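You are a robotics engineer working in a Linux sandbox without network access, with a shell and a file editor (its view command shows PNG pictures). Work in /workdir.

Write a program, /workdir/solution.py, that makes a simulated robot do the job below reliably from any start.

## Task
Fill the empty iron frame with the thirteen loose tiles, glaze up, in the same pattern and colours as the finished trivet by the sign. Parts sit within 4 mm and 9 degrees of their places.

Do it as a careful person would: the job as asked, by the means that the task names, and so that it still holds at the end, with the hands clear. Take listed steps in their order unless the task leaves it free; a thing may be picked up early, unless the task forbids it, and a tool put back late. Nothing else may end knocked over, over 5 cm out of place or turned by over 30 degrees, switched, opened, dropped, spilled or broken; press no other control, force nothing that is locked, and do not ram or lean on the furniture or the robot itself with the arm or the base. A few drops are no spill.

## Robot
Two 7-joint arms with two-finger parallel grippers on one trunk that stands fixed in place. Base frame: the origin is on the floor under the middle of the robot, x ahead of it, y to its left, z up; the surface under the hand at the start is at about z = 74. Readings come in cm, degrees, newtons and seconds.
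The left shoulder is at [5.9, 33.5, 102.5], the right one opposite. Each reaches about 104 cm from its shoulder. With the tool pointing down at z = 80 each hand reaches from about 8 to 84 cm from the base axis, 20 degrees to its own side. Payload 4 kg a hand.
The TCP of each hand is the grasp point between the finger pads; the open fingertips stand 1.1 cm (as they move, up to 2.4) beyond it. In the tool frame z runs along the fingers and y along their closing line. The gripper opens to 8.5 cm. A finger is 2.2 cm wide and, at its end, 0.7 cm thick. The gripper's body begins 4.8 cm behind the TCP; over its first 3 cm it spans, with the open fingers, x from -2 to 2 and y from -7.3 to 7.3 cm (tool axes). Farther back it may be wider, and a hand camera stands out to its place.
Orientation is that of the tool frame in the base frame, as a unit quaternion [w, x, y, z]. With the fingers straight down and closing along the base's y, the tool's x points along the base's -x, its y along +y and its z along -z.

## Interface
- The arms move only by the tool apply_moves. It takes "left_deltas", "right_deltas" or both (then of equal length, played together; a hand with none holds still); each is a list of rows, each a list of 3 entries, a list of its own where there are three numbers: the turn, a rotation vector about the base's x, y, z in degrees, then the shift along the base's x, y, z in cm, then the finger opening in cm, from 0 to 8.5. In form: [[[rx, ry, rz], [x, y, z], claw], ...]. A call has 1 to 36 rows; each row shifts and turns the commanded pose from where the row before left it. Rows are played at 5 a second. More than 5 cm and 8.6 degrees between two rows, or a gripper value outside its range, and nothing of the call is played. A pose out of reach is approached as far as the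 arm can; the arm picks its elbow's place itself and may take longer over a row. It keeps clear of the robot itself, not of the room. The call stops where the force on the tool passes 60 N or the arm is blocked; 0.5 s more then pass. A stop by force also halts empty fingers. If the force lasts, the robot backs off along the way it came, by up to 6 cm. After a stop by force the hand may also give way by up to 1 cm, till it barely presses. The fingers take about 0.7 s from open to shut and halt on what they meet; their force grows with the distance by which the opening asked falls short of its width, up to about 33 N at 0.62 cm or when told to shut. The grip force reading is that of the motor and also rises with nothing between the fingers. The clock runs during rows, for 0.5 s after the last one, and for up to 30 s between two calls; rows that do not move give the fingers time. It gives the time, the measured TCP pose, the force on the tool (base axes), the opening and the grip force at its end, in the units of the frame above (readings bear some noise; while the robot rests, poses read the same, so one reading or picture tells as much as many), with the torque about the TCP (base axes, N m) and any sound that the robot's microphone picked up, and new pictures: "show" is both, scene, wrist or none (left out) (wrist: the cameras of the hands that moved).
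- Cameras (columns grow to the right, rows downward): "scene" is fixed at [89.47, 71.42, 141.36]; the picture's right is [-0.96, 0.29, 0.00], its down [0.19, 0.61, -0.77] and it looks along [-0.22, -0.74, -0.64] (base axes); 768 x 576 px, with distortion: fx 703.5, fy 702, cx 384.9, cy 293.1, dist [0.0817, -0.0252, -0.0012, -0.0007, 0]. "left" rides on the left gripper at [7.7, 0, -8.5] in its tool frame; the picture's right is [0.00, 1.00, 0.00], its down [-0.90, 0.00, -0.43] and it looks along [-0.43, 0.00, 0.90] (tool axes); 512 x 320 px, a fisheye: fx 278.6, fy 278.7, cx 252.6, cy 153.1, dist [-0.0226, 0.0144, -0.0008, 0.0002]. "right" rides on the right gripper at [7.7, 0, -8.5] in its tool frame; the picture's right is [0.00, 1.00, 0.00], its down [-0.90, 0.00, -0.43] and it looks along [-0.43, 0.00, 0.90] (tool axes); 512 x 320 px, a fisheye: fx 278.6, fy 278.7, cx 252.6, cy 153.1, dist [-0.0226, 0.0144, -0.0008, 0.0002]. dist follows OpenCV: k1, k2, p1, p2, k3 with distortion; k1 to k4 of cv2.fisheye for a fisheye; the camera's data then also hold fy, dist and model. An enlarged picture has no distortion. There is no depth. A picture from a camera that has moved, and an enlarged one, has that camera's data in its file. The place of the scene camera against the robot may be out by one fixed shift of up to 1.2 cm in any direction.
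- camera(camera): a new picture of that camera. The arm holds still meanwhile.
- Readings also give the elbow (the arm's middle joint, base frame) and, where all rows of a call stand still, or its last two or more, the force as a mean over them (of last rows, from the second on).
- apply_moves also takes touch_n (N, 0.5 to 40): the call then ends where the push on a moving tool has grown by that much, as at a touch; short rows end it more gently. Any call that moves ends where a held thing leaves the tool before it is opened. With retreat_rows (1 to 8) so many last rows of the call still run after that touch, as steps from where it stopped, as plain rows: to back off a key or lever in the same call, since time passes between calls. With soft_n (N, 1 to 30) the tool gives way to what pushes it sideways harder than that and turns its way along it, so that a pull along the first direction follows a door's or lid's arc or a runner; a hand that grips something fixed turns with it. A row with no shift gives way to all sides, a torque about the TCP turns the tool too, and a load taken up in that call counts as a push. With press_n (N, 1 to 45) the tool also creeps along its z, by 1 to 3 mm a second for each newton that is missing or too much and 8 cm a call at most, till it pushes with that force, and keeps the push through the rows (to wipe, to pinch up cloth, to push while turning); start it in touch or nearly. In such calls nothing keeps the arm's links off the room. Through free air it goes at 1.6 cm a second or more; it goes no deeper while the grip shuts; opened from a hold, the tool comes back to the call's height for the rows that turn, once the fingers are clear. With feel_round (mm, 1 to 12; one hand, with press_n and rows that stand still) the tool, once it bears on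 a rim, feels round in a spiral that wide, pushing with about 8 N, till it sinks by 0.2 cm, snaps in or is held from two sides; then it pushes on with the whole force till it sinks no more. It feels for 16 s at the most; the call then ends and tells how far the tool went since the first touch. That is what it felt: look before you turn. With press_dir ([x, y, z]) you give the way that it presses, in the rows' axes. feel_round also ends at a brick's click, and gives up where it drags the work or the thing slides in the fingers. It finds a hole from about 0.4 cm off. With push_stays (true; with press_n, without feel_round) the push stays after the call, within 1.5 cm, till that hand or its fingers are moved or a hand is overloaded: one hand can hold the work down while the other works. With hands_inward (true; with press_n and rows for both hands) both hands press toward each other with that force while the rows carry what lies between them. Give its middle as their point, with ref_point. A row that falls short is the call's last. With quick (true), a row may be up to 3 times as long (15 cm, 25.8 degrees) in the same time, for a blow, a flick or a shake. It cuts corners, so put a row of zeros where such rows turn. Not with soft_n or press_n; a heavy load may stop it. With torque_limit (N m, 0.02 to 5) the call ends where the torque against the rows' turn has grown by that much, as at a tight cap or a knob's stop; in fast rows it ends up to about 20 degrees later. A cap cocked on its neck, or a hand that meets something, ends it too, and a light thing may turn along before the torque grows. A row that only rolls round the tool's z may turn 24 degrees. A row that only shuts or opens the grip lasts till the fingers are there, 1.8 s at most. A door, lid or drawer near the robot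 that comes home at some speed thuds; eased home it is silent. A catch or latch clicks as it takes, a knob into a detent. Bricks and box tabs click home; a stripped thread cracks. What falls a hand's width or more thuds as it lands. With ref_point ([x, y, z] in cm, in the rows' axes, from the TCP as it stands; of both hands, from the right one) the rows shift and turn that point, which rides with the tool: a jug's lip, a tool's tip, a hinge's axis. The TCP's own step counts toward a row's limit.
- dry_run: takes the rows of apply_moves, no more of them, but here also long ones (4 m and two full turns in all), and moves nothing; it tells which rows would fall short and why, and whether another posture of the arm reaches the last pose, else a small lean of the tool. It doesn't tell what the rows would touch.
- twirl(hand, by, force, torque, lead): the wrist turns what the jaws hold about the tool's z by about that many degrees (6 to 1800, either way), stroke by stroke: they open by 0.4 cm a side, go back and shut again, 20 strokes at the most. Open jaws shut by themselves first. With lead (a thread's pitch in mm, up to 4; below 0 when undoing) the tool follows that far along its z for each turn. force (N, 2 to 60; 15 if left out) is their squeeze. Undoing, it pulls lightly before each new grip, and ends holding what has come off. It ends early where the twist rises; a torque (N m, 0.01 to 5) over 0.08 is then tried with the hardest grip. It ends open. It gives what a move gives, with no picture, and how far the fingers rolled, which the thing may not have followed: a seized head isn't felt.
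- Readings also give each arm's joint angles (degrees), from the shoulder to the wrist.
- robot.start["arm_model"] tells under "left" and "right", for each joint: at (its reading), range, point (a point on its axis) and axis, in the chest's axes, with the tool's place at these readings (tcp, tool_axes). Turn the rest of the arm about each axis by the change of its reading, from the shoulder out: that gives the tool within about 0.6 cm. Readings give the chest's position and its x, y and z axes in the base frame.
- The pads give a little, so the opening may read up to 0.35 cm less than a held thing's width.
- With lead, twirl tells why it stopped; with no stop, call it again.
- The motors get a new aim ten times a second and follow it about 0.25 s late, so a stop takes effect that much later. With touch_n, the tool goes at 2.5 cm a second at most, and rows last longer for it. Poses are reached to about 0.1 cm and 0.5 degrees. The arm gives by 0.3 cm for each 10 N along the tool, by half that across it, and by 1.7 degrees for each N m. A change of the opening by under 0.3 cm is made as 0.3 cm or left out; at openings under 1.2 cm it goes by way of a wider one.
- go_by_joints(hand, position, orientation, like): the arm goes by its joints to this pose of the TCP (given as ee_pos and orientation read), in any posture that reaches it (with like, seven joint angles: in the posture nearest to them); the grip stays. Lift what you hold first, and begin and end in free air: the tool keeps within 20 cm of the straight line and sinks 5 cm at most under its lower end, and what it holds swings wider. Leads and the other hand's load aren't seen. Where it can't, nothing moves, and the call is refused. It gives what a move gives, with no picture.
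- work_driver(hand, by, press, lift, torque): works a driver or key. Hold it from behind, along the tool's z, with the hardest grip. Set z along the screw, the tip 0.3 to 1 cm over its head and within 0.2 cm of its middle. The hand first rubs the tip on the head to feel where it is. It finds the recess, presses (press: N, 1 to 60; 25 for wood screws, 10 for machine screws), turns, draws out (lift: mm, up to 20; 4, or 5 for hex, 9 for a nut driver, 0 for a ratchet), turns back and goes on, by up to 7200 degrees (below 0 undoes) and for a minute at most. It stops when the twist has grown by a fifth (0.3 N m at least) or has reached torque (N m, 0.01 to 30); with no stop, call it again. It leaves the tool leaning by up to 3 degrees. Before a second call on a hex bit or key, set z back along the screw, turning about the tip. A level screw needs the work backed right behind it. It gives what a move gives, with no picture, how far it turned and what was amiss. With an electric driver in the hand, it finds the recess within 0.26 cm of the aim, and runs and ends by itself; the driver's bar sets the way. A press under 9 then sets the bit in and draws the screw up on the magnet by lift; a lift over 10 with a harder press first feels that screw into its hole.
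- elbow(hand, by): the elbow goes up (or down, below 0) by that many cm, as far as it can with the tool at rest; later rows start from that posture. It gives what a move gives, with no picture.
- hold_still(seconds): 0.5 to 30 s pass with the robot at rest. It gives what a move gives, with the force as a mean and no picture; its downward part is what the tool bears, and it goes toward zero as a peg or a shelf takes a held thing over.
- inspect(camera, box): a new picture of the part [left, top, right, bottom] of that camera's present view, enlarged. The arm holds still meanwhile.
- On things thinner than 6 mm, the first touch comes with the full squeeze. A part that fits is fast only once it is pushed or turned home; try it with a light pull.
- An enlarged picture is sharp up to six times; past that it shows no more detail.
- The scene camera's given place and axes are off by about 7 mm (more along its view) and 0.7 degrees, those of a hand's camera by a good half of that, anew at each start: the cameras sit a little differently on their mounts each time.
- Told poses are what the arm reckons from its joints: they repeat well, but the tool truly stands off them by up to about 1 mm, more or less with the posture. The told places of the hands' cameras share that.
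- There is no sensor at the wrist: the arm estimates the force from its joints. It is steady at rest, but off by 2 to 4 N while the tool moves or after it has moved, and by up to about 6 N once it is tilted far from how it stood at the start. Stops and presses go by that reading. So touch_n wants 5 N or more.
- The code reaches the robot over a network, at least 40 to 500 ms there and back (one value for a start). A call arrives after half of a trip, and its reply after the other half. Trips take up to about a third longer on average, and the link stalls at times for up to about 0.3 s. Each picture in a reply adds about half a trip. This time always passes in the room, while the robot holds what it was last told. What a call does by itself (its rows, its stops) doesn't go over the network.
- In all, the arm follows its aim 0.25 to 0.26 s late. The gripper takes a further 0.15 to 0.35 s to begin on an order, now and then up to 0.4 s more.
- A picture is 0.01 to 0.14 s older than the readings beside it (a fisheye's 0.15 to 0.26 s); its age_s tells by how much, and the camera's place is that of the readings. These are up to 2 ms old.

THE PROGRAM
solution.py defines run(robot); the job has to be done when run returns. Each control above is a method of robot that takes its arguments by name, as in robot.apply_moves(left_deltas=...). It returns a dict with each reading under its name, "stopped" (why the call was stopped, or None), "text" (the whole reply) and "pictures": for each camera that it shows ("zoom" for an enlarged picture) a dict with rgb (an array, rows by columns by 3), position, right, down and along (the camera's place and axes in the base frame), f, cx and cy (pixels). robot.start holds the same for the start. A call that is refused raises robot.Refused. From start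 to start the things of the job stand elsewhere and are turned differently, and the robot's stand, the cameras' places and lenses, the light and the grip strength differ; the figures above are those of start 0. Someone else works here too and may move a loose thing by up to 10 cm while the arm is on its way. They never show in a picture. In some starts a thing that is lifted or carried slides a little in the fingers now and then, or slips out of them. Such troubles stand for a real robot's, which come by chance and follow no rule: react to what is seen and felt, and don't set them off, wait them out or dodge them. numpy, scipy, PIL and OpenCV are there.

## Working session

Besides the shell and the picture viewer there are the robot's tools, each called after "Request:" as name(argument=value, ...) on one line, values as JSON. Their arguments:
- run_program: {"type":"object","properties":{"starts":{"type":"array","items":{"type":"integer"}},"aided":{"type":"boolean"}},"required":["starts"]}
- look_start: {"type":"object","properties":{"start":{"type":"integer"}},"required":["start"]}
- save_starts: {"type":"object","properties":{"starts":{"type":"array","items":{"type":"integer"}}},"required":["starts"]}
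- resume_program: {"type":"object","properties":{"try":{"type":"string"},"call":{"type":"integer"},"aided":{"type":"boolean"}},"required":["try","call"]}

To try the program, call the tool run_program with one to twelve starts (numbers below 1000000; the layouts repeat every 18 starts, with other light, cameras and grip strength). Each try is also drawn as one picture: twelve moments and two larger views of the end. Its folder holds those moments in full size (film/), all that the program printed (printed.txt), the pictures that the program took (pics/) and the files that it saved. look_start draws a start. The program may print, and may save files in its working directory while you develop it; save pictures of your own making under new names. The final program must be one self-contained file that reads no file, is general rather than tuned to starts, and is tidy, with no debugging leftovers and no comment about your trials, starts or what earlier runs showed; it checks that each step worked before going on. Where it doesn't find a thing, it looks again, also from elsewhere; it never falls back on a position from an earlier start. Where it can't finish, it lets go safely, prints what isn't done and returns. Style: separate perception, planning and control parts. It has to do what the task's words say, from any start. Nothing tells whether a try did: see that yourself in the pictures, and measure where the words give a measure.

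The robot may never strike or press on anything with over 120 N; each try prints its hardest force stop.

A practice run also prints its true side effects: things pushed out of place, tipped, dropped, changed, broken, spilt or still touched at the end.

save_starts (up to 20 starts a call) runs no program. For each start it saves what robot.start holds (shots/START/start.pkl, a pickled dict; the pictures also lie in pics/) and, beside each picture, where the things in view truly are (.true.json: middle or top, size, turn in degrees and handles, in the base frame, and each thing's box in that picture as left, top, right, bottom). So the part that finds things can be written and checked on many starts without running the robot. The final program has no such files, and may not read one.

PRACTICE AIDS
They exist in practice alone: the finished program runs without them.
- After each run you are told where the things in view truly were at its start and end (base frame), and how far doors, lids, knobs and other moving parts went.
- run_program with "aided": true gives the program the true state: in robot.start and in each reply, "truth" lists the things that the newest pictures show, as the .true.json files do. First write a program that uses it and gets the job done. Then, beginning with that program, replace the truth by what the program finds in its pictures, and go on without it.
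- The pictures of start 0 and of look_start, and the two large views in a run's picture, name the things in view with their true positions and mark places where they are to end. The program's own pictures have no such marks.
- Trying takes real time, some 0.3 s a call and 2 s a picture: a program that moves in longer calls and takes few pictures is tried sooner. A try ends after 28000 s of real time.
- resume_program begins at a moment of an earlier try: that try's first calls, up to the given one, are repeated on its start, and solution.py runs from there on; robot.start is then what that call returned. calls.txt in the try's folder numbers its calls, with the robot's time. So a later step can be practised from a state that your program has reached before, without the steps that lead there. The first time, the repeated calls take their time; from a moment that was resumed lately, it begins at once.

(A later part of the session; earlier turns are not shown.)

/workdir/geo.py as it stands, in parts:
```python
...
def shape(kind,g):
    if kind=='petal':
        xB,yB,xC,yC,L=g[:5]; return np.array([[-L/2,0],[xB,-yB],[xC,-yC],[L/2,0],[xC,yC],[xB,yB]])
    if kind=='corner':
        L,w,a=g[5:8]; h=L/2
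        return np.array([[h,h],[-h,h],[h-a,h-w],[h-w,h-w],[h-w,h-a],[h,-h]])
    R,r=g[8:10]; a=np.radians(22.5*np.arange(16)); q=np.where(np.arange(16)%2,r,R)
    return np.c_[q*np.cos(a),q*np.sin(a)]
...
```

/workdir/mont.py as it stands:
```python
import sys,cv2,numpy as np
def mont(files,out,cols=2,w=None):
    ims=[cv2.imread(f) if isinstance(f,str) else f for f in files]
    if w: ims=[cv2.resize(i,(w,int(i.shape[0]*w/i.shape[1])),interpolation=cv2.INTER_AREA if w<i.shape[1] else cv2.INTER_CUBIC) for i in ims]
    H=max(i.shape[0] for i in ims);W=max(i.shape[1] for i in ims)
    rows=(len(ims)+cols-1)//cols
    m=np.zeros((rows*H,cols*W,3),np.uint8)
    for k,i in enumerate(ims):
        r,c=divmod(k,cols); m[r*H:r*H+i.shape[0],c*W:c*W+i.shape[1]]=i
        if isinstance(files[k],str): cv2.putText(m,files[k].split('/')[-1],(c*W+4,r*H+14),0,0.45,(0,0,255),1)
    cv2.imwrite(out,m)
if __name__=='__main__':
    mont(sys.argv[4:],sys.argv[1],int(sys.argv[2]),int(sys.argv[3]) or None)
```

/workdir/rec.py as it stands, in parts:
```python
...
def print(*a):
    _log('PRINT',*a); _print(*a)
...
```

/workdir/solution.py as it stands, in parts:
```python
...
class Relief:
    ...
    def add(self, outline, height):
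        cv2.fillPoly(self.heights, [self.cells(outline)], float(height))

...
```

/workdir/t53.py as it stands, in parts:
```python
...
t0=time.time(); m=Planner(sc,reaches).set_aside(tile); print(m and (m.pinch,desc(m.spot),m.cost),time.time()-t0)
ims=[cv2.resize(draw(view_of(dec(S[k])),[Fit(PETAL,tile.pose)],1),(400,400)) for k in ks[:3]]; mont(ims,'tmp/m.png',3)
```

Request:
run_program(starts=[1000,1001,1002,1003,1004,1005,1006,1007,1008,1009,1010,1011])

```text
start 1000: the program ran to its end; ended at 577 s after 285 calls; force stops 0; side effects: none; picture: runs/014_start1000/film.png
truly, at the start (base frame, cm): empty iron frame middle [64.9, 6.2, 75.1], turned -89.0 degrees; star tile middle [78.2, -13.4, 74.8], turned 24.0 degrees; green petal tile middle [53.8, 19.1, 74.8], turned 20.0 degrees; green petal tile middle [66.6, -22.9, 74.8], turned 27.0 degrees; green petal tile middle [78.0, 29.9, 74.8], turned 178.0 degrees; green petal tile middle [49.5, -5.5, 74.8], turned 149.0 degrees; blue petal tile middle [63.5, -9.8, 74.8], turned 90.0 degrees; blue petal tile middle [71.0, 28.8, 74.8], turned -63.0 degrees; blue petal tile middle [51.4, -14.4, 74.8], turned 79.0 degrees; blue petal tile middle [67.1, 19.7, 74.8], turned 52.0 degrees; corner tile middle [54.8, 28.6, 74.8], turned 121.0 degrees; corner tile middle [56.8, -29.7, 74.8], turned -168.0 degrees; corner tile middle [81.5, 15.5, 74.8], turned 0.0 degrees; corner tile middle [93.9, -11.8, 74.8], turned 152.0 degrees
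truly, at the end (base frame, cm): empty iron frame middle [64.9, 6.2, 75.1], turned -89.0 degrees; star tile middle [64.9, 6.2, 76.2], turned 46.0 degrees; green petal tile middle [69.5, 6.3, 76.2], turned 2.0 degrees; green petal tile middle [65.0, 1.7, 76.2], turned -89.0 degrees; green petal tile middle [65.0, 10.7, 76.2], turned 88.0 degrees; green petal tile middle [60.4, 6.3, 76.2], turned -180.0 degrees; blue petal tile middle [61.7, 2.9, 76.2], turned -134.0 degrees; blue petal tile middle [68.2, 3.1, 76.2], turned -43.0 degrees; blue petal tile middle [61.8, 9.4, 76.2], turned 135.0 degrees; blue petal tile middle [68.3, 9.4, 76.2], turned 46.0 degrees; corner tile middle [61.4, 9.7, 76.2], turned 90.0 degrees; corner tile middle [61.5, 2.7, 76.2], turned -180.0 degrees; corner tile middle [68.5, 9.8, 76.2], turned 1.0 degrees; corner tile middle [68.6, 2.8, 76.2], turned -90.0 degrees
Done: all thirteen tiles are in place.

start 1001: the program ran to its end; ended at 499 s after 281 calls; force stops 0; side effects: none; picture: runs/014_start1001/film.png
truly, at the start (base frame, cm): empty iron frame middle [63.3, 4.0, 75.1], turned -81.0 degrees; star tile middle [79.3, -13.7, 74.8], turned 10.0 degrees; green petal tile middle [55.0, 17.5, 74.8], turned 29.0 degrees; green petal tile middle [71.6, -18.3, 74.8], turned -12.0 degrees; green petal tile middle [76.1, 27.5, 74.8], turned -153.0 degrees; green petal tile middle [59.2, -10.9, 74.8], turned 127.0 degrees; blue petal tile middle [69.4, -10.4, 74.8], turned 50.0 degrees; blue petal tile middle [66.5, 32.2, 74.8], turned -34.0 degrees; blue petal tile middle [46.8, -5.6, 74.8], turned 75.0 degrees; blue petal tile middle [64.1, 19.4, 74.8], turned 73.0 degrees; corner tile middle [56.9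, 33.9, 74.8], turned 64.0 degrees; corner tile middle [58.7, -26.1, 74.8], turned -177.0 degrees; corner tile middle [78.1, 16.9, 74.8], turned 23.0 degrees; corner tile middle [94.5, -15.1, 74.8], turned 120.0 degrees
truly, at the end (base frame, cm): empty iron frame middle [63.3, 4.0, 75.1], turned -81.0 degrees; star tile middle [63.2, 4.0, 76.2], turned 9.0 degrees; green petal tile middle [67.9, 4.7, 76.2], turned 10.0 degrees; green petal tile middle [63.9, -0.6, 76.2], turned -81.0 degrees; green petal tile middle [58.8, 3.2, 76.2], turned -171.0 degrees; green petal tile middle [62.4, 8.6, 76.2], turned 100.0 degrees; blue petal tile middle [67.0, 1.3, 76.2], turned -33.0 degrees; blue petal tile middle [60.5, 0.3, 76.2], turned -127.0 degrees; blue petal tile middle [59.6, 6.6, 76.2], turned 143.0 degrees; blue petal tile middle [65.9, 7.6, 76.2], turned 57.0 degrees; corner tile middle [59.2, 6.9, 76.2], turned 100.0 degrees; corner tile middle [60.4, -0.1, 76.2], turned -172.0 degrees; corner tile middle [66.1, 8.1, 76.2], turned 10.0 degrees; corner tile middle [67.4, 1.0, 76.2], turned -81.0 degrees
Done: all thirteen tiles are in place.

start 1002: the program ran to its end; ended at 577 s after 320 calls; force stops 0; side effects: none; picture: runs/014_start1002/film.png
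truly, at the start (base frame, cm): empty iron frame middle [64.7, 5.2, 75.1], turned -88.0 degrees; star tile middle [83.1, -2.5, 74.8], turned 39.0 degrees; green petal tile middle [51.3, 11.9, 74.8], turned 14.0 degrees; green petal tile middle [68.4, -20.9, 74.8], turned 44.0 degrees; green petal tile middle [77.3, 26.7, 74.8], turned 147.0 degrees; green petal tile middle [51.9, -7.1, 74.8], turned 81.0 degrees; blue petal tile middle [63.2, -9.0, 74.8], turned 87.0 degrees; blue petal tile middle [60.9, 25.6, 74.8], turned -68.0 degrees; blue petal tile middle [52.0, -15.8, 74.8], turned 76.0 degrees; blue petal tile middle [63.8, 18.2, 74.8], turned 71.0 degrees; corner tile middle [54.6, 37.6, 74.8], turned 76.0 degrees; corner tile middle [65.5, -30.7, 74.8], turned -164.0 degrees; corner tile middle [80.8, 16.1, 74.8], turned 51.0 degrees; corner tile middle [78.7, -22.8, 74.8], turned 103.0 degrees
truly, at the end (base frame, cm): empty iron frame middle [64.7, 5.2, 75.1], turned -88.0 degrees; star tile middle [64.9, 5.2, 76.2], turned 47.0 degrees; green petal tile middle [69.3, 5.3, 76.2], turned 2.0 degrees; green petal tile middle [65.0, 0.8, 76.2], turned -89.0 degrees; green petal tile middle [64.7, 9.8, 76.2], turned 90.0 degrees; green petal tile middle [60.1, 5.1, 76.2], turned -178.0 degrees; blue petal tile middle [61.7, 1.9, 76.2], turned -135.0 degrees; blue petal tile middle [68.2, 2.1, 76.2], turned -43.0 degrees; blue petal tile middle [61.5, 8.4, 76.2], turned 138.0 degrees; blue petal tile middle [67.9, 8.6, 76.2], turned 47.0 degrees; corner tile middle [68.2, 8.9, 76.2], turned 1.0 degrees; corner tile middle [61.3, 1.6, 76.2], turned -178.0 degrees; corner tile middle [68.5, 1.9, 76.2], turned -88.0 degrees; corner tile middle [61.1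, 8.7, 76.2], turned 91.0 degrees
Setback: the right arm was stopped: stopped in row 5 (right hand): the held thing left the tool; the commanded pose is now the measured one.
Done: all thirteen tiles are in place.

start 1003: the program ran to its end; ended at 528 s after 274 calls; force stops 0; side effects: none; picture: runs/014_start1003/film.png
truly, at the start (base frame, cm): empty iron frame middle [65.3, 5.8, 75.1], turned -88.0 degrees; star tile middle [80.3, -10.0, 74.8], turned 54.0 degrees; green petal tile middle [57.4, 22.9, 74.8], turned 11.0 degrees; green petal tile middle [72.9, -21.6, 74.8], turned 34.0 degrees; green petal tile middle [75.7, 20.7, 74.8], turned 174.0 degrees; green petal tile middle [58.1, -6.9, 74.8], turned 132.0 degrees; blue petal tile middle [65.5, -10.5, 74.8], turned 88.0 degrees; blue petal tile middle [70.0, 27.6, 74.8], turned -26.0 degrees; blue petal tile middle [45.8, -12.7, 74.8], turned 87.0 degrees; blue petal tile middle [67.4, 18.7, 74.8], turned 86.0 degrees; corner tile middle [58.2, 39.2, 74.8], turned 87.0 degrees; corner tile middle [62.2, -28.3, 74.8], turned 169.0 degrees; corner tile middle [81.6, 8.6, 74.8], turned 2.0 degrees; corner tile middle [82.5, -22.0, 74.8], turned 118.0 degrees
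truly, at the end (base frame, cm): empty iron frame middle [65.3, 5.8, 75.1], turned -88.0 degrees; star tile middle [65.3, 5.8, 76.2], turned 46.0 degrees; green petal tile middle [69.8, 5.9, 76.2], turned 2.0 degrees; green petal tile middle [65.4, 1.2, 76.2], turned -88.0 degrees; green petal tile middle [60.7, 5.9, 76.2], turned -179.0 degrees; green petal tile middle [65.3, 10.3, 76.2], turned 93.0 degrees; blue petal tile middle [62.2, 2.5, 76.2], turned -132.0 degrees; blue petal tile middle [68.5, 2.7, 76.2], turned -43.0 degrees; blue petal tile middle [62.1, 8.9, 76.2], turned 136.0 degrees; blue petal tile middle [68.5, 9.1, 76.2], turned 49.0 degrees; corner tile middle [68.7, 9.5, 76.2], turned 2.0 degrees; corner tile middle [61.9, 2.2, 76.2], turned -179.0 degrees; corner tile middle [68.9, 2.4, 76.2], turned -88.0 degrees; corner tile middle [61.7, 9.4, 76.2], turned 91.0 degrees
Done: all thirteen tiles are in place.

start 1004: the program ran to its end; ended at 578 s after 279 calls; force stops 0; side effects: none; picture: runs/014_start1004/film.png
truly, at the start (base frame, cm): empty iron frame middle [67.6, 3.5, 75.1], turned -87.0 degrees; star tile middle [79.5, -11.5, 74.8], turned 15.0 degrees; green petal tile middle [50.0, 6.1, 74.8], turned 21.0 degrees; green petal tile middle [70.6, -20.0, 74.8], turned 2.0 degrees; green petal tile middle [78.1, 23.6, 74.8], turned 167.0 degrees; green petal tile middle [53.9, -11.0, 74.8], turned 88.0 degrees; blue petal tile middle [66.1, -12.6, 74.8], turned 105.0 degrees; blue petal tile middle [57.1, 26.5, 74.8], turned -35.0 degrees; blue petal tile middle [55.8, -19.6, 74.8], turned 117.0 degrees; blue petal tile middle [65.3, 16.3, 74.8], turned 56.0 degrees; corner tile middle [61.5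, 37.3, 74.8], turned 73.0 degrees; corner tile middle [66.7, -28.8, 74.8], turned -148.0 degrees; corner tile middle [81.3, 14.8, 74.8], turned 39.0 degrees; corner tile middle [88.9, -20.4, 74.8], turned 128.0 degrees
truly, at the end (base frame, cm): empty iron frame middle [67.6, 3.5, 75.1], turned -87.0 degrees; star tile middle [67.6, 3.5, 76.2], turned 1.0 degrees; green petal tile middle [72.2, 3.9, 76.2], turned 1.0 degrees; green petal tile middle [67.8, -1.0, 76.2], turned -84.0 degrees; green petal tile middle [63.0, 3.6, 76.2], turned -178.0 degrees; green petal tile middle [67.5, 8.1, 76.2], turned 91.0 degrees; blue petal tile middle [70.7, 7.0, 76.2], turned 46.0 degrees; blue petal tile middle [71.0, 0.5, 76.2], turned -41.0 degrees; blue petal tile middle [64.5, 0.1, 76.2], turned -132.0 degrees; blue petal tile middle [64.2, 6.7, 76.2], turned 136.0 degrees; corner tile middle [63.9, 7.0, 76.2], turned 92.0 degrees; corner tile middle [64.2, -0.1, 76.2], turned -178.0 degrees; corner tile middle [71.0, 7.3, 76.2], turned 3.0 degrees; corner tile middle [71.3, 0.2, 76.2], turned -87.0 degrees
Done: all thirteen tiles are in place.

start 1005: the program ran to its end; ended at 559 s after 309 calls; force stops 0; side effects: none; picture: runs/014_start1005/film.png
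truly, at the start (base frame, cm): empty iron frame middle [68.4, 4.7, 75.1], turned -89.0 degrees; star tile middle [80.8, 3.0, 74.8], turned 15.0 degrees; green petal tile middle [48.0, 11.6, 74.8], turned 41.0 degrees; green petal tile middle [69.0, -17.6, 74.8], turned 57.0 degrees; green petal tile middle [77.8, 26.1, 74.8], turned 172.0 degrees; green petal tile middle [56.5, 2.1, 74.8], turned 106.0 degrees; blue petal tile middle [56.2, -9.2, 74.8], turned 82.0 degrees; blue petal tile middle [69.7, 29.9, 74.8], turned -35.0 degrees; blue petal tile middle [63.3, -10.1, 74.8], turned 108.0 degrees; blue petal tile middle [61.4, 21.9, 74.8], turned 88.0 degrees; corner tile middle [57.9, 34.7, 74.8], turned 60.0 degrees; corner tile middle [68.5, -28.3, 74.8], turned -164.0 degrees; corner tile middle [77.5, 18.0, 74.8], turned -2.0 degrees; corner tile middle [89.0, -13.3, 74.8], turned 90.0 degrees
truly, at the end (base frame, cm): empty iron frame middle [68.4, 4.7, 75.1], turned -89.0 degrees; star tile middle [68.5, 4.6, 76.2], turned 0.0 degrees; green petal tile middle [68.4, 0.1, 76.2], turned -90.0 degrees; green petal tile middle [73.1, 4.8, 76.2], turned 1.0 degrees; green petal tile middle [64.0, 4.6, 76.2], turned -178.0 degrees; green petal tile middle [68.6, 9.2, 76.2], turned 94.0 degrees; blue petal tile middle [65.2, 8.0, 76.2], turned 136.0 degrees; blue petal tile middle [71.6, 1.4, 76.2], turned -45.0 degrees; blue petal tile middle [65.2, 1.5, 76.2], turned -135.0 degrees; blue petal tile middle [71.7, 8.0, 76.2], turned 48.0 degrees; corner tile middle [64.7, 8.2, 76.2], turned 90.0 degrees; corner tile middle [64.9, 1.2, 76.2], turned -180.0 degrees; corner tile middle [72.0, 8.3, 76.2], turned 1.0 degrees; corner tile middle [72.0, 1.2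, 76.2], turned -90.0 degrees
Setback: the right arm was stopped: stopped in row 5 (right hand): the held thing left the tool; the commanded pose is now the measured one.
Done: all thirteen tiles are in place.

start 1006: the program ran to its end; ended at 783 s after 377 calls; force stops 0; side effects: none; picture: runs/014_start1006/film.png
truly, at the start (base frame, cm): empty iron frame middle [67.3, 3.8, 75.1], turned -86.0 degrees; star tile middle [76.8, -9.8, 74.8], turned 37.0 degrees; green petal tile middle [58.4, 18.6, 74.8], turned 16.0 degrees; green petal tile middle [75.4, -17.7, 74.8], turned 29.0 degrees; green petal tile middle [78.4, 25.6, 74.8], turned 147.0 degrees; green petal tile middle [50.1, 3.9, 74.8], turned 103.0 degrees; blue petal tile middle [64.3, -11.6, 74.8], turned 72.0 degrees; blue petal tile middle [60.6, 31.0, 74.8], turned -61.0 degrees; blue petal tile middle [56.0, -18.7, 74.8], turned 100.0 degrees; blue petal tile middle [67.2, 23.2, 74.8], turned 59.0 degrees; corner tile middle [78.0, 37.9, 74.8], turned 71.0 degrees; corner tile middle [66.9, -28.8, 74.8], turned 169.0 degrees; corner tile middle [82.6, 10.9, 74.8], turned 50.0 degrees; corner tile middle [88.7, -20.8, 74.8], turned 141.0 degrees
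truly, at the end (base frame, cm): empty iron frame middle [67.3, 3.8, 75.1], turned -86.0 degrees; star tile middle [67.3, 3.8, 76.2], turned 49.0 degrees; green petal tile middle [67.8, -0.8, 76.2], turned -85.0 degrees; green petal tile middle [71.8, 4.2, 76.2], turned 1.0 degrees; green petal tile middle [67.1, 8.4, 76.2], turned 96.0 degrees; green petal tile middle [62.8, 3.5, 76.2], turned -175.0 degrees; blue petal tile middle [63.9, 6.9, 76.2], turned 140.0 degrees; blue petal tile middle [70.7, 0.9, 76.2], turned -40.0 degrees; blue petal tile middle [64.3, 0.4, 76.2], turned -132.0 degrees; blue petal tile middle [70.5, 7.4, 76.2], turned 49.0 degrees; corner tile middle [70.7, 7.6, 76.2], turned 4.0 degrees; corner tile middle [64.0, 0.0, 76.2], turned -176.0 degrees; corner tile middle [63.6, 7.1, 76.2], turned 94.0 degrees; corner tile middle [71.2, 0.6, 76.2], turned -85.0 degrees
Setback: the right arm was stopped: stopped in row 6 (right hand): the held thing left the tool; the commanded pose is now the measured one.
Setback: the left arm was stopped: stopped in row 6 (left hand): the held thing left the tool; the commanded pose is now the measured one.
Setback: the left arm was stopped: stopped in row 3 (left hand): the held thing left the tool; the commanded pose is now the measured one.
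Done: all thirteen tiles are in place.

start 1007: the program ran to its end; ended at 523 s after 306 calls; force stops 0; side effects: none; picture: runs/014_start1007/film.png
truly, at the start (base frame, cm): empty iron frame middle [63.3, 5.6, 75.1], turned -89.0 degrees; star tile middle [76.3, -4.9, 74.8], turned 31.0 degrees; green petal tile middle [59.9, 19.4, 74.8], turned 19.0 degrees; green petal tile middle [74.8, -17.5, 74.8], turned 16.0 degrees; green petal tile middle [76.6, 30.1, 74.8], turned -175.0 degrees; green petal tile middle [51.1, -7.4, 74.8], turned 129.0 degrees; blue petal tile middle [60.7, -10.6, 74.8], turned 77.0 degrees; blue petal tile middle [77.7, 23.3, 74.8], turned -68.0 degrees; blue petal tile middle [53.3, -15.0, 74.8], turned 65.0 degrees; blue petal tile middle [69.8, 21.8, 74.8], turned 71.0 degrees; corner tile middle [55.9, 36.7, 74.8], turned 90.0 degrees; corner tile middle [69.7, -28.6, 74.8], turned -146.0 degrees; corner tile middle [77.9, 6.6, 74.8], turned -3.0 degrees; corner tile middle [83.8, -21.7, 74.8], turned 153.0 degrees
truly, at the end (base frame, cm): empty iron frame middle [63.3, 5.6, 75.1], turned -89.0 degrees; star tile middle [63.3, 5.5, 76.2], turned 46.0 degrees; green petal tile middle [68.0, 5.6, 76.2], turned 1.0 degrees; green petal tile middle [63.4, 1.1, 76.2], turned -90.0 degrees; green petal tile middle [58.8, 5.4, 76.2], turned -179.0 degrees; green petal tile middle [63.2, 10.2, 76.2], turned 91.0 degrees; blue petal tile middle [60.1, 2.2, 76.2], turned -133.0 degrees; blue petal tile middle [66.8, 2.3, 76.2], turned -44.0 degrees; blue petal tile middle [60.0, 8.7, 76.2], turned 135.0 degrees; blue petal tile middle [66.5, 9.0, 76.2], turned 47.0 degrees; corner tile middle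 [59.7, 9.0, 76.2], turned 91.0 degrees; corner tile middle [59.9, 2.0, 76.2], turned -178.0 degrees; corner tile middle [66.8, 9.2, 76.2], turned 2.0 degrees; corner tile middle [67.0, 2.1, 76.2], turned -89.0 degrees
Setback: the left arm was stopped: stopped in row 4 (left hand): the held thing left the tool; the commanded pose is now the measured one.
Done: all thirteen tiles are in place.

start 1008: the program ran to its end; ended at 462 s after 266 calls; force stops 0; side effects: none; picture: runs/014_start1008/film.png
truly, at the start (base frame, cm): empty iron frame middle [68.0, 5.0, 75.1], turned -90.0 degrees; star tile middle [79.1, -8.4, 74.8], turned 47.0 degrees; green petal tile middle [58.4, 21.1, 74.8], turned 13.0 degrees; green petal tile middle [70.1, -18.9, 74.8], turned 39.0 degrees; green petal tile middle [81.1, 24.0, 74.8], turned -173.0 degrees; green petal tile middle [50.4, -6.9, 74.8], turned 116.0 degrees; blue petal tile middle [67.4, -10.0, 74.8], turned 97.0 degrees; blue petal tile middle [69.4, 31.8, 74.8], turned -33.0 degrees; blue petal tile middle [59.1, -18.1, 74.8], turned 103.0 degrees; blue petal tile middle [66.9, 19.5, 74.8], turned 57.0 degrees; corner tile middle [58.9, 34.1, 74.8], turned 71.0 degrees; corner tile middle [65.3, -30.9, 74.8], turned -148.0 degrees; corner tile middle [84.7, 14.8, 74.8], turned 20.0 degrees; corner tile middle [79.9, -26.5, 74.8], turned 101.0 degrees
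truly, at the end (base frame, cm): empty iron frame middle [68.0, 5.0, 75.1], turned -90.0 degrees; star tile middle [68.0, 5.0, 76.2], turned 45.0 degrees; green petal tile middle [72.5, 4.9, 76.2], turned 0.0 degrees; green petal tile middle [68.0, 0.5, 76.2], turned -91.0 degrees; green petal tile middle [63.5, 5.1, 76.2], turned 177.0 degrees; green petal tile middle [68.1, 9.5, 76.2], turned 90.0 degrees; blue petal tile middle [64.9, 8.2, 76.2], turned 133.0 degrees; blue petal tile middle [71.3, 1.8, 76.2], turned -45.0 degrees; blue petal tile middle [64.9, 1.8, 76.2], turned -135.0 degrees; blue petal tile middle [71.3, 8.3, 76.2], turned 45.0 degrees; corner tile middle [64.5, 8.6, 76.2], turned 90.0 degrees; corner tile middle [71.5, 1.5, 76.2], turned -90.0 degrees; corner tile middle [71.5, 8.6, 76.2], turned 1.0 degrees; corner tile middle [64.4, 1.5, 76.2], turned -179.0 degrees
Done: all thirteen tiles are in place.

start 1009: the program ran to its end; ended at 533 s after 281 calls; force stops 0; side effects: none; picture: runs/014_start1009/film.png
truly, at the start (base frame, cm): empty iron frame middle [64.3, 5.0, 75.1], turned -77.0 degrees; star tile middle [87.0, -3.0, 74.8], turned 78.0 degrees; green petal tile middle [59.6, 22.1, 74.8], turned 24.0 degrees; green petal tile middle [69.6, -21.9, 74.8], turned -9.0 degrees; green petal tile middle [76.0, 30.3, 74.8], turned -148.0 degrees; green petal tile middle [61.9, -11.5, 74.8], turned 86.0 degrees; blue petal tile middle [68.6, -10.6, 74.8], turned 52.0 degrees; blue petal tile middle [67.0, 32.6, 74.8], turned -61.0 degrees; blue petal tile middle [53.2, -15.4, 74.8], turned 95.0 degrees; blue petal tile middle [69.1, 21.9, 74.8], turned 76.0 degrees; corner tile middle [57.1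, 34.7, 74.8], turned 117.0 degrees; corner tile middle [56.5, -28.5, 74.8], turned 175.0 degrees; corner tile middle [79.1, 11.6, 74.8], turned 2.0 degrees; corner tile middle [83.6, -19.5, 74.8], turned 103.0 degrees
truly, at the end (base frame, cm): empty iron frame middle [64.3, 5.0, 75.1], turned -77.0 degrees; star tile middle [64.2, 5.0, 76.2], turned 103.0 degrees; green petal tile middle [68.8, 6.1, 76.2], turned 13.0 degrees; green petal tile middle [65.2, 0.7, 76.2], turned -73.0 degrees; green petal tile middle [63.3, 9.4, 76.2], turned 100.0 degrees; green petal tile middle [59.7, 4.1, 76.2], turned -168.0 degrees; blue petal tile middle [60.3, 7.4, 76.2], turned 148.0 degrees; blue petal tile middle [68.1, 2.6, 76.2], turned -33.0 degrees; blue petal tile middle [61.7, 1.3, 76.2], turned -122.0 degrees; blue petal tile middle [66.7, 8.9, 76.2], turned 58.0 degrees; corner tile middle [67.1, 9.2, 76.2], turned 13.0 degrees; corner tile middle [61.6, 0.9, 76.2], turned -167.0 degrees; corner tile middle [68.5, 2.3, 76.2], turned -77.0 degrees; corner tile middle [60.0, 7.7, 76.2], turned 102.0 degrees
Done: all thirteen tiles are in place.

start 1010: the program ran to its end; ended at 486 s after 266 calls; force stops 0; side effects: none; picture: runs/014_start1010/film.png
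truly, at the start (base frame, cm): empty iron frame middle [67.1, 3.7, 75.1], turned -94.0 degrees; star tile middle [77.3, -11.1, 74.8], turned 48.0 degrees; green petal tile middle [53.1, 16.2, 74.8], turned 6.0 degrees; green petal tile middle [67.6, -18.1, 74.8], turned 43.0 degrees; green petal tile middle [78.5, 23.9, 74.8], turned 159.0 degrees; green petal tile middle [53.9, -8.6, 74.8], turned 132.0 degrees; blue petal tile middle [64.5, -9.9, 74.8], turned 69.0 degrees; blue petal tile middle [63.5, 29.3, 74.8], turned -44.0 degrees; blue petal tile middle [50.2, -17.1, 74.8], turned 122.0 degrees; blue petal tile middle [68.9, 21.0, 74.8], turned 23.0 degrees; corner tile middle [62.1, 38.8, 74.8], turned 76.0 degrees; corner tile middle [69.6, -31.6, 74.8], turned -154.0 degrees; corner tile middle [80.1, 15.3, 74.8], turned 12.0 degrees; corner tile middle [77.4, -20.5, 74.8], turned 97.0 degrees
truly, at the end (base frame, cm): empty iron frame middle [67.1, 3.7, 75.1], turned -94.0 degrees; star tile middle [67.1, 3.7, 76.2], turned 41.0 degrees; green petal tile middle [71.8, 3.4, 76.2], turned -2.0 degrees; green petal tile middle [66.9, -0.9, 76.2], turned -94.0 degrees; green petal tile middle [67.4, 8.4, 76.2], turned 86.0 degrees; green petal tile middle [62.5, 4.0, 76.2], turned 176.0 degrees; blue petal tile middle [64.1, 7.2, 76.2], turned 132.0 degrees; blue petal tile middle [70.1, 0.3, 76.2], turned -50.0 degrees; blue petal tile middle [63.8, 0.7, 76.2], turned -137.0 degrees; blue petal tile middle [70.6, 6.8, 76.2], turned 39.0 degrees; corner tile middle [63.8, 7.5, 76.2], turned 87.0 degrees; corner tile middle [70.5, 0.0, 76.2], turned -94.0 degrees; corner tile middle [71.0, 7.0, 76.2], turned -4.0 degrees; corner tile middle [63.4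, 0.5, 76.2], turned 176.0 degrees
Done: all thirteen tiles are in place.

start 1011: the program ran to its end; ended at 602 s after 315 calls; force stops 0; side effects: none; picture: runs/014_start1011/film.png
truly, at the start (base frame, cm): empty iron frame middle [65.2, 3.6, 75.1], turned -92.0 degrees; star tile middle [81.6, 2.5, 74.8], turned 18.0 degrees; green petal tile middle [58.3, 23.1, 74.8], turned 7.0 degrees; green petal tile middle [67.7, -19.4, 74.8], turned 15.0 degrees; green petal tile middle [77.0, 25.7, 74.8], turned 172.0 degrees; green petal tile middle [50.3, -1.1, 74.8], turned 89.0 degrees; blue petal tile middle [67.4, -11.3, 74.8], turned 90.0 degrees; blue petal tile middle [71.1, 33.2, 74.8], turned -63.0 degrees; blue petal tile middle [51.9, -15.0, 74.8], turned 75.0 degrees; blue petal tile middle [66.6, 16.9, 74.8], turned 54.0 degrees; corner tile middle [57.7, 33.2, 74.8], turned 60.0 degrees; corner tile middle [57.2, -27.5, 74.8], turned -178.0 degrees; corner tile middle [85.0, 15.4, 74.8], turned 49.0 degrees; corner tile middle [77.8, -18.7, 74.8], turned 87.0 degrees
truly, at the end (base frame, cm): empty iron frame middle [65.2, 3.6, 75.1], turned -92.0 degrees; star tile middle [65.2, 3.6, 76.2], turned -2.0 degrees; green petal tile middle [69.7, 3.5, 76.2], turned -4.0 degrees; green petal tile middle [65.1, -1.0, 76.2], turned -94.0 degrees; green petal tile middle [60.5, 3.9, 76.2], turned 177.0 degrees; green petal tile middle [65.4, 8.0, 76.2], turned 87.0 degrees; blue petal tile middle [61.7, 0.5, 76.2], turned -137.0 degrees; blue petal tile middle [68.3, 0.2, 76.2], turned -51.0 degrees; blue petal tile middle [62.1, 7.0, 76.2], turned 130.0 degrees; blue petal tile middle [68.5, 6.7, 76.2], turned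 42.0 degrees; corner tile middle [68.9, 6.9, 76.2], turned -2.0 degrees; corner tile middle [61.4, 0.3, 76.2], turned 177.0 degrees; corner tile middle [68.6, -0.1, 76.2], turned -93.0 degrees; corner tile middle [61.9, 7.3, 76.2], turned 87.0 degrees
Setback: the fingers did not get hold of the blue petal.
Done: all thirteen tiles are in place.
```

```bash
cd /workdir && cat > chk.py <<'EOF'
import sys,numpy as np
# per line: start; frame x y yaw; star; 4 green; 4 blue; 4 corner
def wrap(a,p): return (a+p/2)%p-p/2
for line in open(sys.argv[1]):
    v=[float(x) for x in line.replace(';',' ').split()]
    if not v: continue
    st,v=int(v[0]),np.array(v[1:]).reshape(14,3); f=v[0]; d=[];a=[];used=set()
    for i,t in enumerate(v[1:]):
        if i==0: c=[(np.hypot(*(t[:2]-f[:2])),abs(wrap(t[2]-f[2],45)),'s')]
        else:
            r,off,yo=(4.58,0,0) if i<5 else (4.58,45,0) if i<9 else (5.03,45,-45)
            c=[]
            for k in range(4):
                b=f[2]+off+90*k; p=f[:2]+r*np.array([np.cos(np.radians(b)),np.sin(np.radians(b))])
                c.append((np.hypot(*(t[:2]-p)),abs(wrap(t[2]-b-yo,360)),(r,off,k)))
        e=min(c,key=lambda e:e[0]); d.append(e[0]); a.append(e[1]); used.add(e[2])
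    print(st,'slots',len(used),'max %.1f mm (tile %d)  max %.0f deg (tile %d)'%(10*max(d),np.argmax(d),max(a),np.argmax(a)))
EOF
cat > tmp/end14.txt <<'EOF'
1000 64.9 6.2 -89; 64.9 6.2 46; 69.5 6.3 2; 65.0 1.7 -89; 65.0 10.7 88; 60.4 6.3 -180; 61.7 2.9 -134; 68.2 3.1 -43; 61.8 9.4 135; 68.3 9.4 46; 61.4 9.7 90; 61.5 2.7 -180; 68.5 9.8 1; 68.6 2.8 -90
1001 63.3 4.0 -81; 63.2 4.0 9; 67.9 4.7 10; 63.9 -0.6 -81; 58.8 3.2 -171; 62.4 8.6 100; 67.0 1.3 -33; 60.5 0.3 -127; 59.6 6.6 143; 65.9 7.6 57; 59.2 6.9 100; 60.4 -0.1 -172; 66.1 8.1 10; 67.4 1.0 -81
1002 64.7 5.2 -88; 64.9 5.2 47; 69.3 5.3 2; 65.0 0.8 -89; 64.7 9.8 90; 60.1 5.1 -178; 61.7 1.9 -135; 68.2 2.1 -43; 61.5 8.4 138; 67.9 8.6 47; 68.2 8.9 1; 61.3 1.6 -178; 68.5 1.9 -88; 61.1 8.7 91
1003 65.3 5.8 -88; 65.3 5.8 46; 69.8 5.9 2; 65.4 1.2 -88; 60.7 5.9 -179; 65.3 10.3 93; 62.2 2.5 -132; 68.5 2.7 -43; 62.1 8.9 136; 68.5 9.1 49; 68.7 9.5 2; 61.9 2.2 -179; 68.9 2.4 -88; 61.7 9.4 91
1004 67.6 3.5 -87; 67.6 3.5 1; 72.2 3.9 1; 67.8 -1.0 -84; 63.0 3.6 -178; 67.5 8.1 91; 70.7 7.0 46; 71.0 0.5 -41; 64.5 0.1 -132; 64.2 6.7 136; 63.9 7.0 92; 64.2 -0.1 -178; 71.0 7.3 3; 71.3 0.2 -87
1005 68.4 4.7 -89; 68.5 4.6 0; 68.4 0.1 -90; 73.1 4.8 1; 64.0 4.6 -178; 68.6 9.2 94; 65.2 8.0 136; 71.6 1.4 -45; 65.2 1.5 -135; 71.7 8.0 48; 64.7 8.2 90; 64.9 1.2 -180; 72.0 8.3 1; 72.0 1.2 -90
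1006 67.3 3.8 -86; 67.3 3.8 49; 67.8 -0.8 -85; 71.8 4.2 1; 67.1 8.4 96; 62.8 3.5 -175; 63.9 6.9 140; 70.7 0.9 -40; 64.3 0.4 -132; 70.5 7.4 49; 70.7 7.6 4; 64.0 0.0 -176; 63.6 7.1 94; 71.2 0.6 -85
1007 63.3 5.6 -89; 63.3 5.5 46; 68.0 5.6 1; 63.4 1.1 -90; 58.8 5.4 -179; 63.2 10.2 91; 60.1 2.2 -133; 66.8 2.3 -44; 60.0 8.7 135; 66.5 9.0 47; 59.7 9.0 91; 59.9 2.0 -178; 66.8 9.2 2; 67.0 2.1 -89
1008 68.0 5.0 -90; 68.0 5.0 45; 72.5 4.9 0; 68.0 0.5 -91; 63.5 5.1 177; 68.1 9.5 90; 64.9 8.2 133; 71.3 1.8 -45; 64.9 1.8 -135; 71.3 8.3 45; 64.5 8.6 90; 71.5 1.5 -90; 71.5 8.6 1; 64.4 1.5 -179
1009 64.3 5.0 -77; 64.2 5.0 103; 68.8 6.1 13; 65.2 0.7 -73; 63.3 9.4 100; 59.7 4.1 -168; 60.3 7.4 148; 68.1 2.6 -33; 61.7 1.3 -122; 66.7 8.9 58; 67.1 9.2 13; 61.6 0.9 -167; 68.5 2.3 -77; 60.0 7.7 102
1010 67.1 3.7 -94; 67.1 3.7 41; 71.8 3.4 -2; 66.9 -0.9 -94; 67.4 8.4 86; 62.5 4.0 176; 64.1 7.2 132; 70.1 0.3 -50; 63.8 0.7 -137; 70.6 6.8 39; 63.8 7.5 87; 70.5 0.0 -94; 71.0 7.0 -4; 63.4 0.5 176
1011 65.2 3.6 -92; 65.2 3.6 -2; 69.7 3.5 -4; 65.1 -1.0 -94; 60.5 3.9 177; 65.4 8.0 87; 61.7 0.5 -137; 68.3 0.2 -51; 62.1 7.0 130; 68.5 6.7 42; 68.9 6.9 -2; 61.4 0.3 177; 68.6 -0.1 -93; 61.9 7.3 87
EOF
python3 chk.py tmp/end14.txt; ls runs/014_start1011 runs/014_start1011/film; ls runs/014_start1011/pics | tail -4; cp solution.py tmp/solution_run014.py
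```

```text
1000 slots 13 max 2.4 mm (tile 8)  max 3 deg (tile 3)
1001 slots 13 max 2.0 mm (tile 4)  max 3 deg (tile 5)
1002 slots 13 max 2.3 mm (tile 2)  max 2 deg (tile 3)
1003 slots 13 max 2.6 mm (tile 3)  max 2 deg (tile 8)
1004 slots 13 max 3.4 mm (tile 3)  max 3 deg (tile 2)
1005 slots 13 max 2.9 mm (tile 4)  max 3 deg (tile 4)
1006 slots 13 max 2.4 mm (tile 8)  max 3 deg (tile 2)
1007 slots 13 max 2.4 mm (tile 6)  max 1 deg (tile 2)
1008 slots 13 max 1.4 mm (tile 5)  max 3 deg (tile 3)
1009 slots 13 max 2.5 mm (tile 7)  max 4 deg (tile 2)
1010 slots 13 max 1.6 mm (tile 7)  max 2 deg (tile 1)
1011 slots 13 max 1.9 mm (tile 3)  max 4 deg (tile 6)
runs/014_start1011:
calls.txt
film
film.png
pics
printed.txt
solution.py

runs/014_start1011/film:
00_0s.png
01_26s.png
02_51s.png
03_92s.png
04_122s.png
05_151s.png
06_192s.png
07_247s.png
08_309s.png
09_403s.png
10_503s.png
11_602s.png
356_zoom.json
356_zoom.png
359_zoom.json
359_zoom.png
```

View /workdir/runs/014_start1011/film.png

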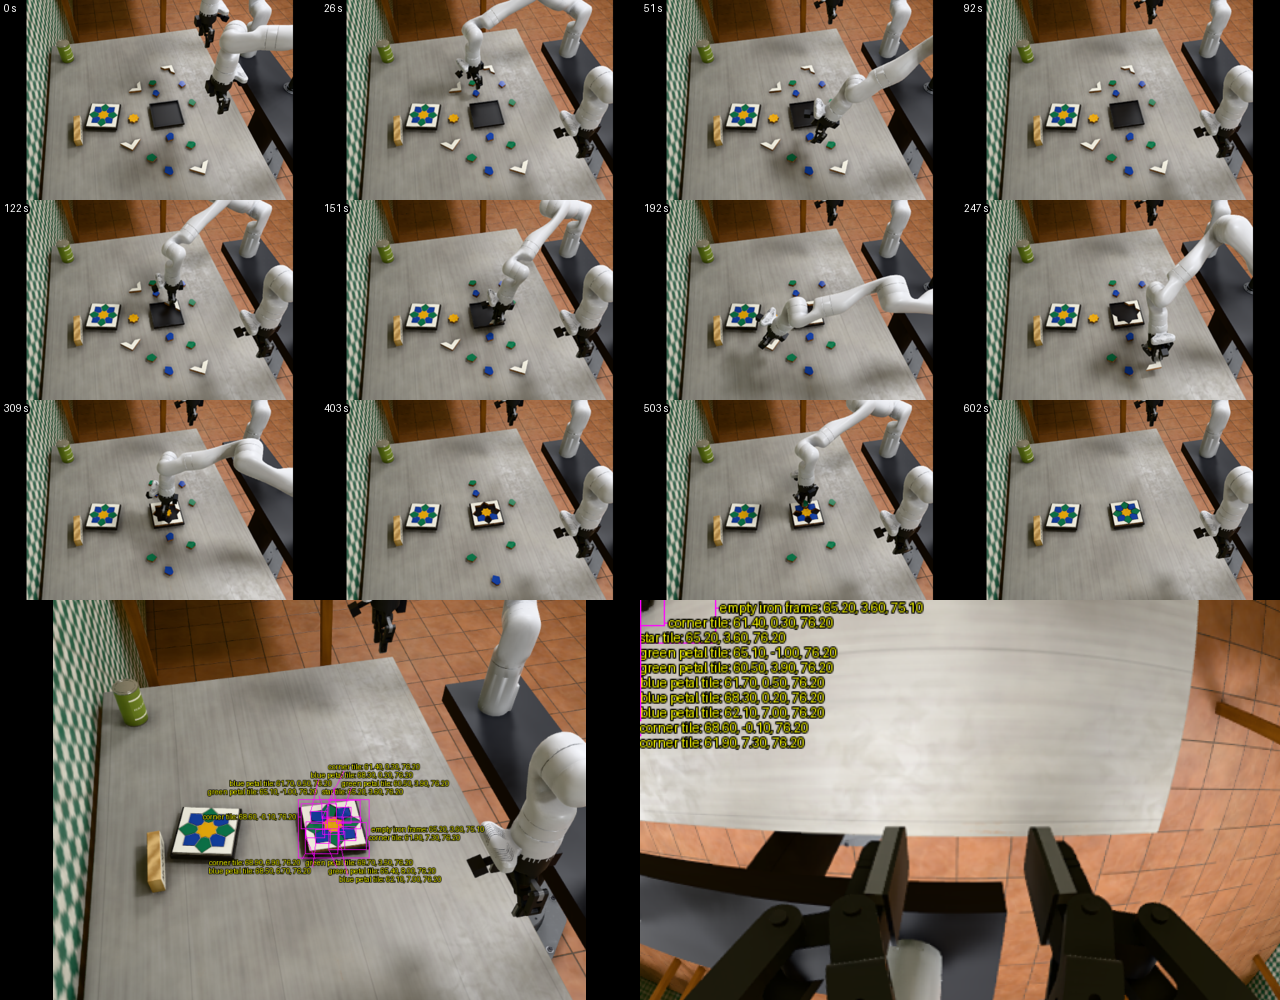

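```bash
cd /workdir && cat > ends.py <<'EOF'
import glob,cv2,sys,numpy as np
from mont import mont
ims=[]
for d in sorted(glob.glob(f'runs/{sys.argv[1]}_start*')):
    im=cv2.imread(sorted(glob.glob(d+'/film/*.png'))[-1]); h,w=im.shape[:2]
    c=cv2.resize(im[int(.42*h):int(.74*h),int(.1*w):int(.7*w)],(460,184),interpolation=cv2.INTER_CUBIC)
    cv2.putText(c,d.split('start')[1],(4,16),0,.55,(0,0,255),2); ims.append(c)
mont(ims,'tmp/m.png',3)
EOF
python3 ends.py 014; grep -n "" runs/014_start1011/calls.txt | sed -n '185,200p' | cut -c1-160
```

```text
185:185 369.1 s inspect
186:186 372.5 s apply_moves
187:187 372.7 s inspect
188:188 374.9 s apply_moves
189:189 377.0 s apply_moves
190:190 378.6 s apply_moves
191:191 380.1 s apply_moves
192:192 381.8 s apply_moves
193:193 384.1 s apply_moves
194:194 386.8 s apply_moves
195:195 387.0 s inspect
196:196 391.2 s apply_moves
197:197 391.4 s inspect
198:198 397.6 s apply_moves
199:199 397.8 s inspect
200:200 403.0 s apply_moves
```

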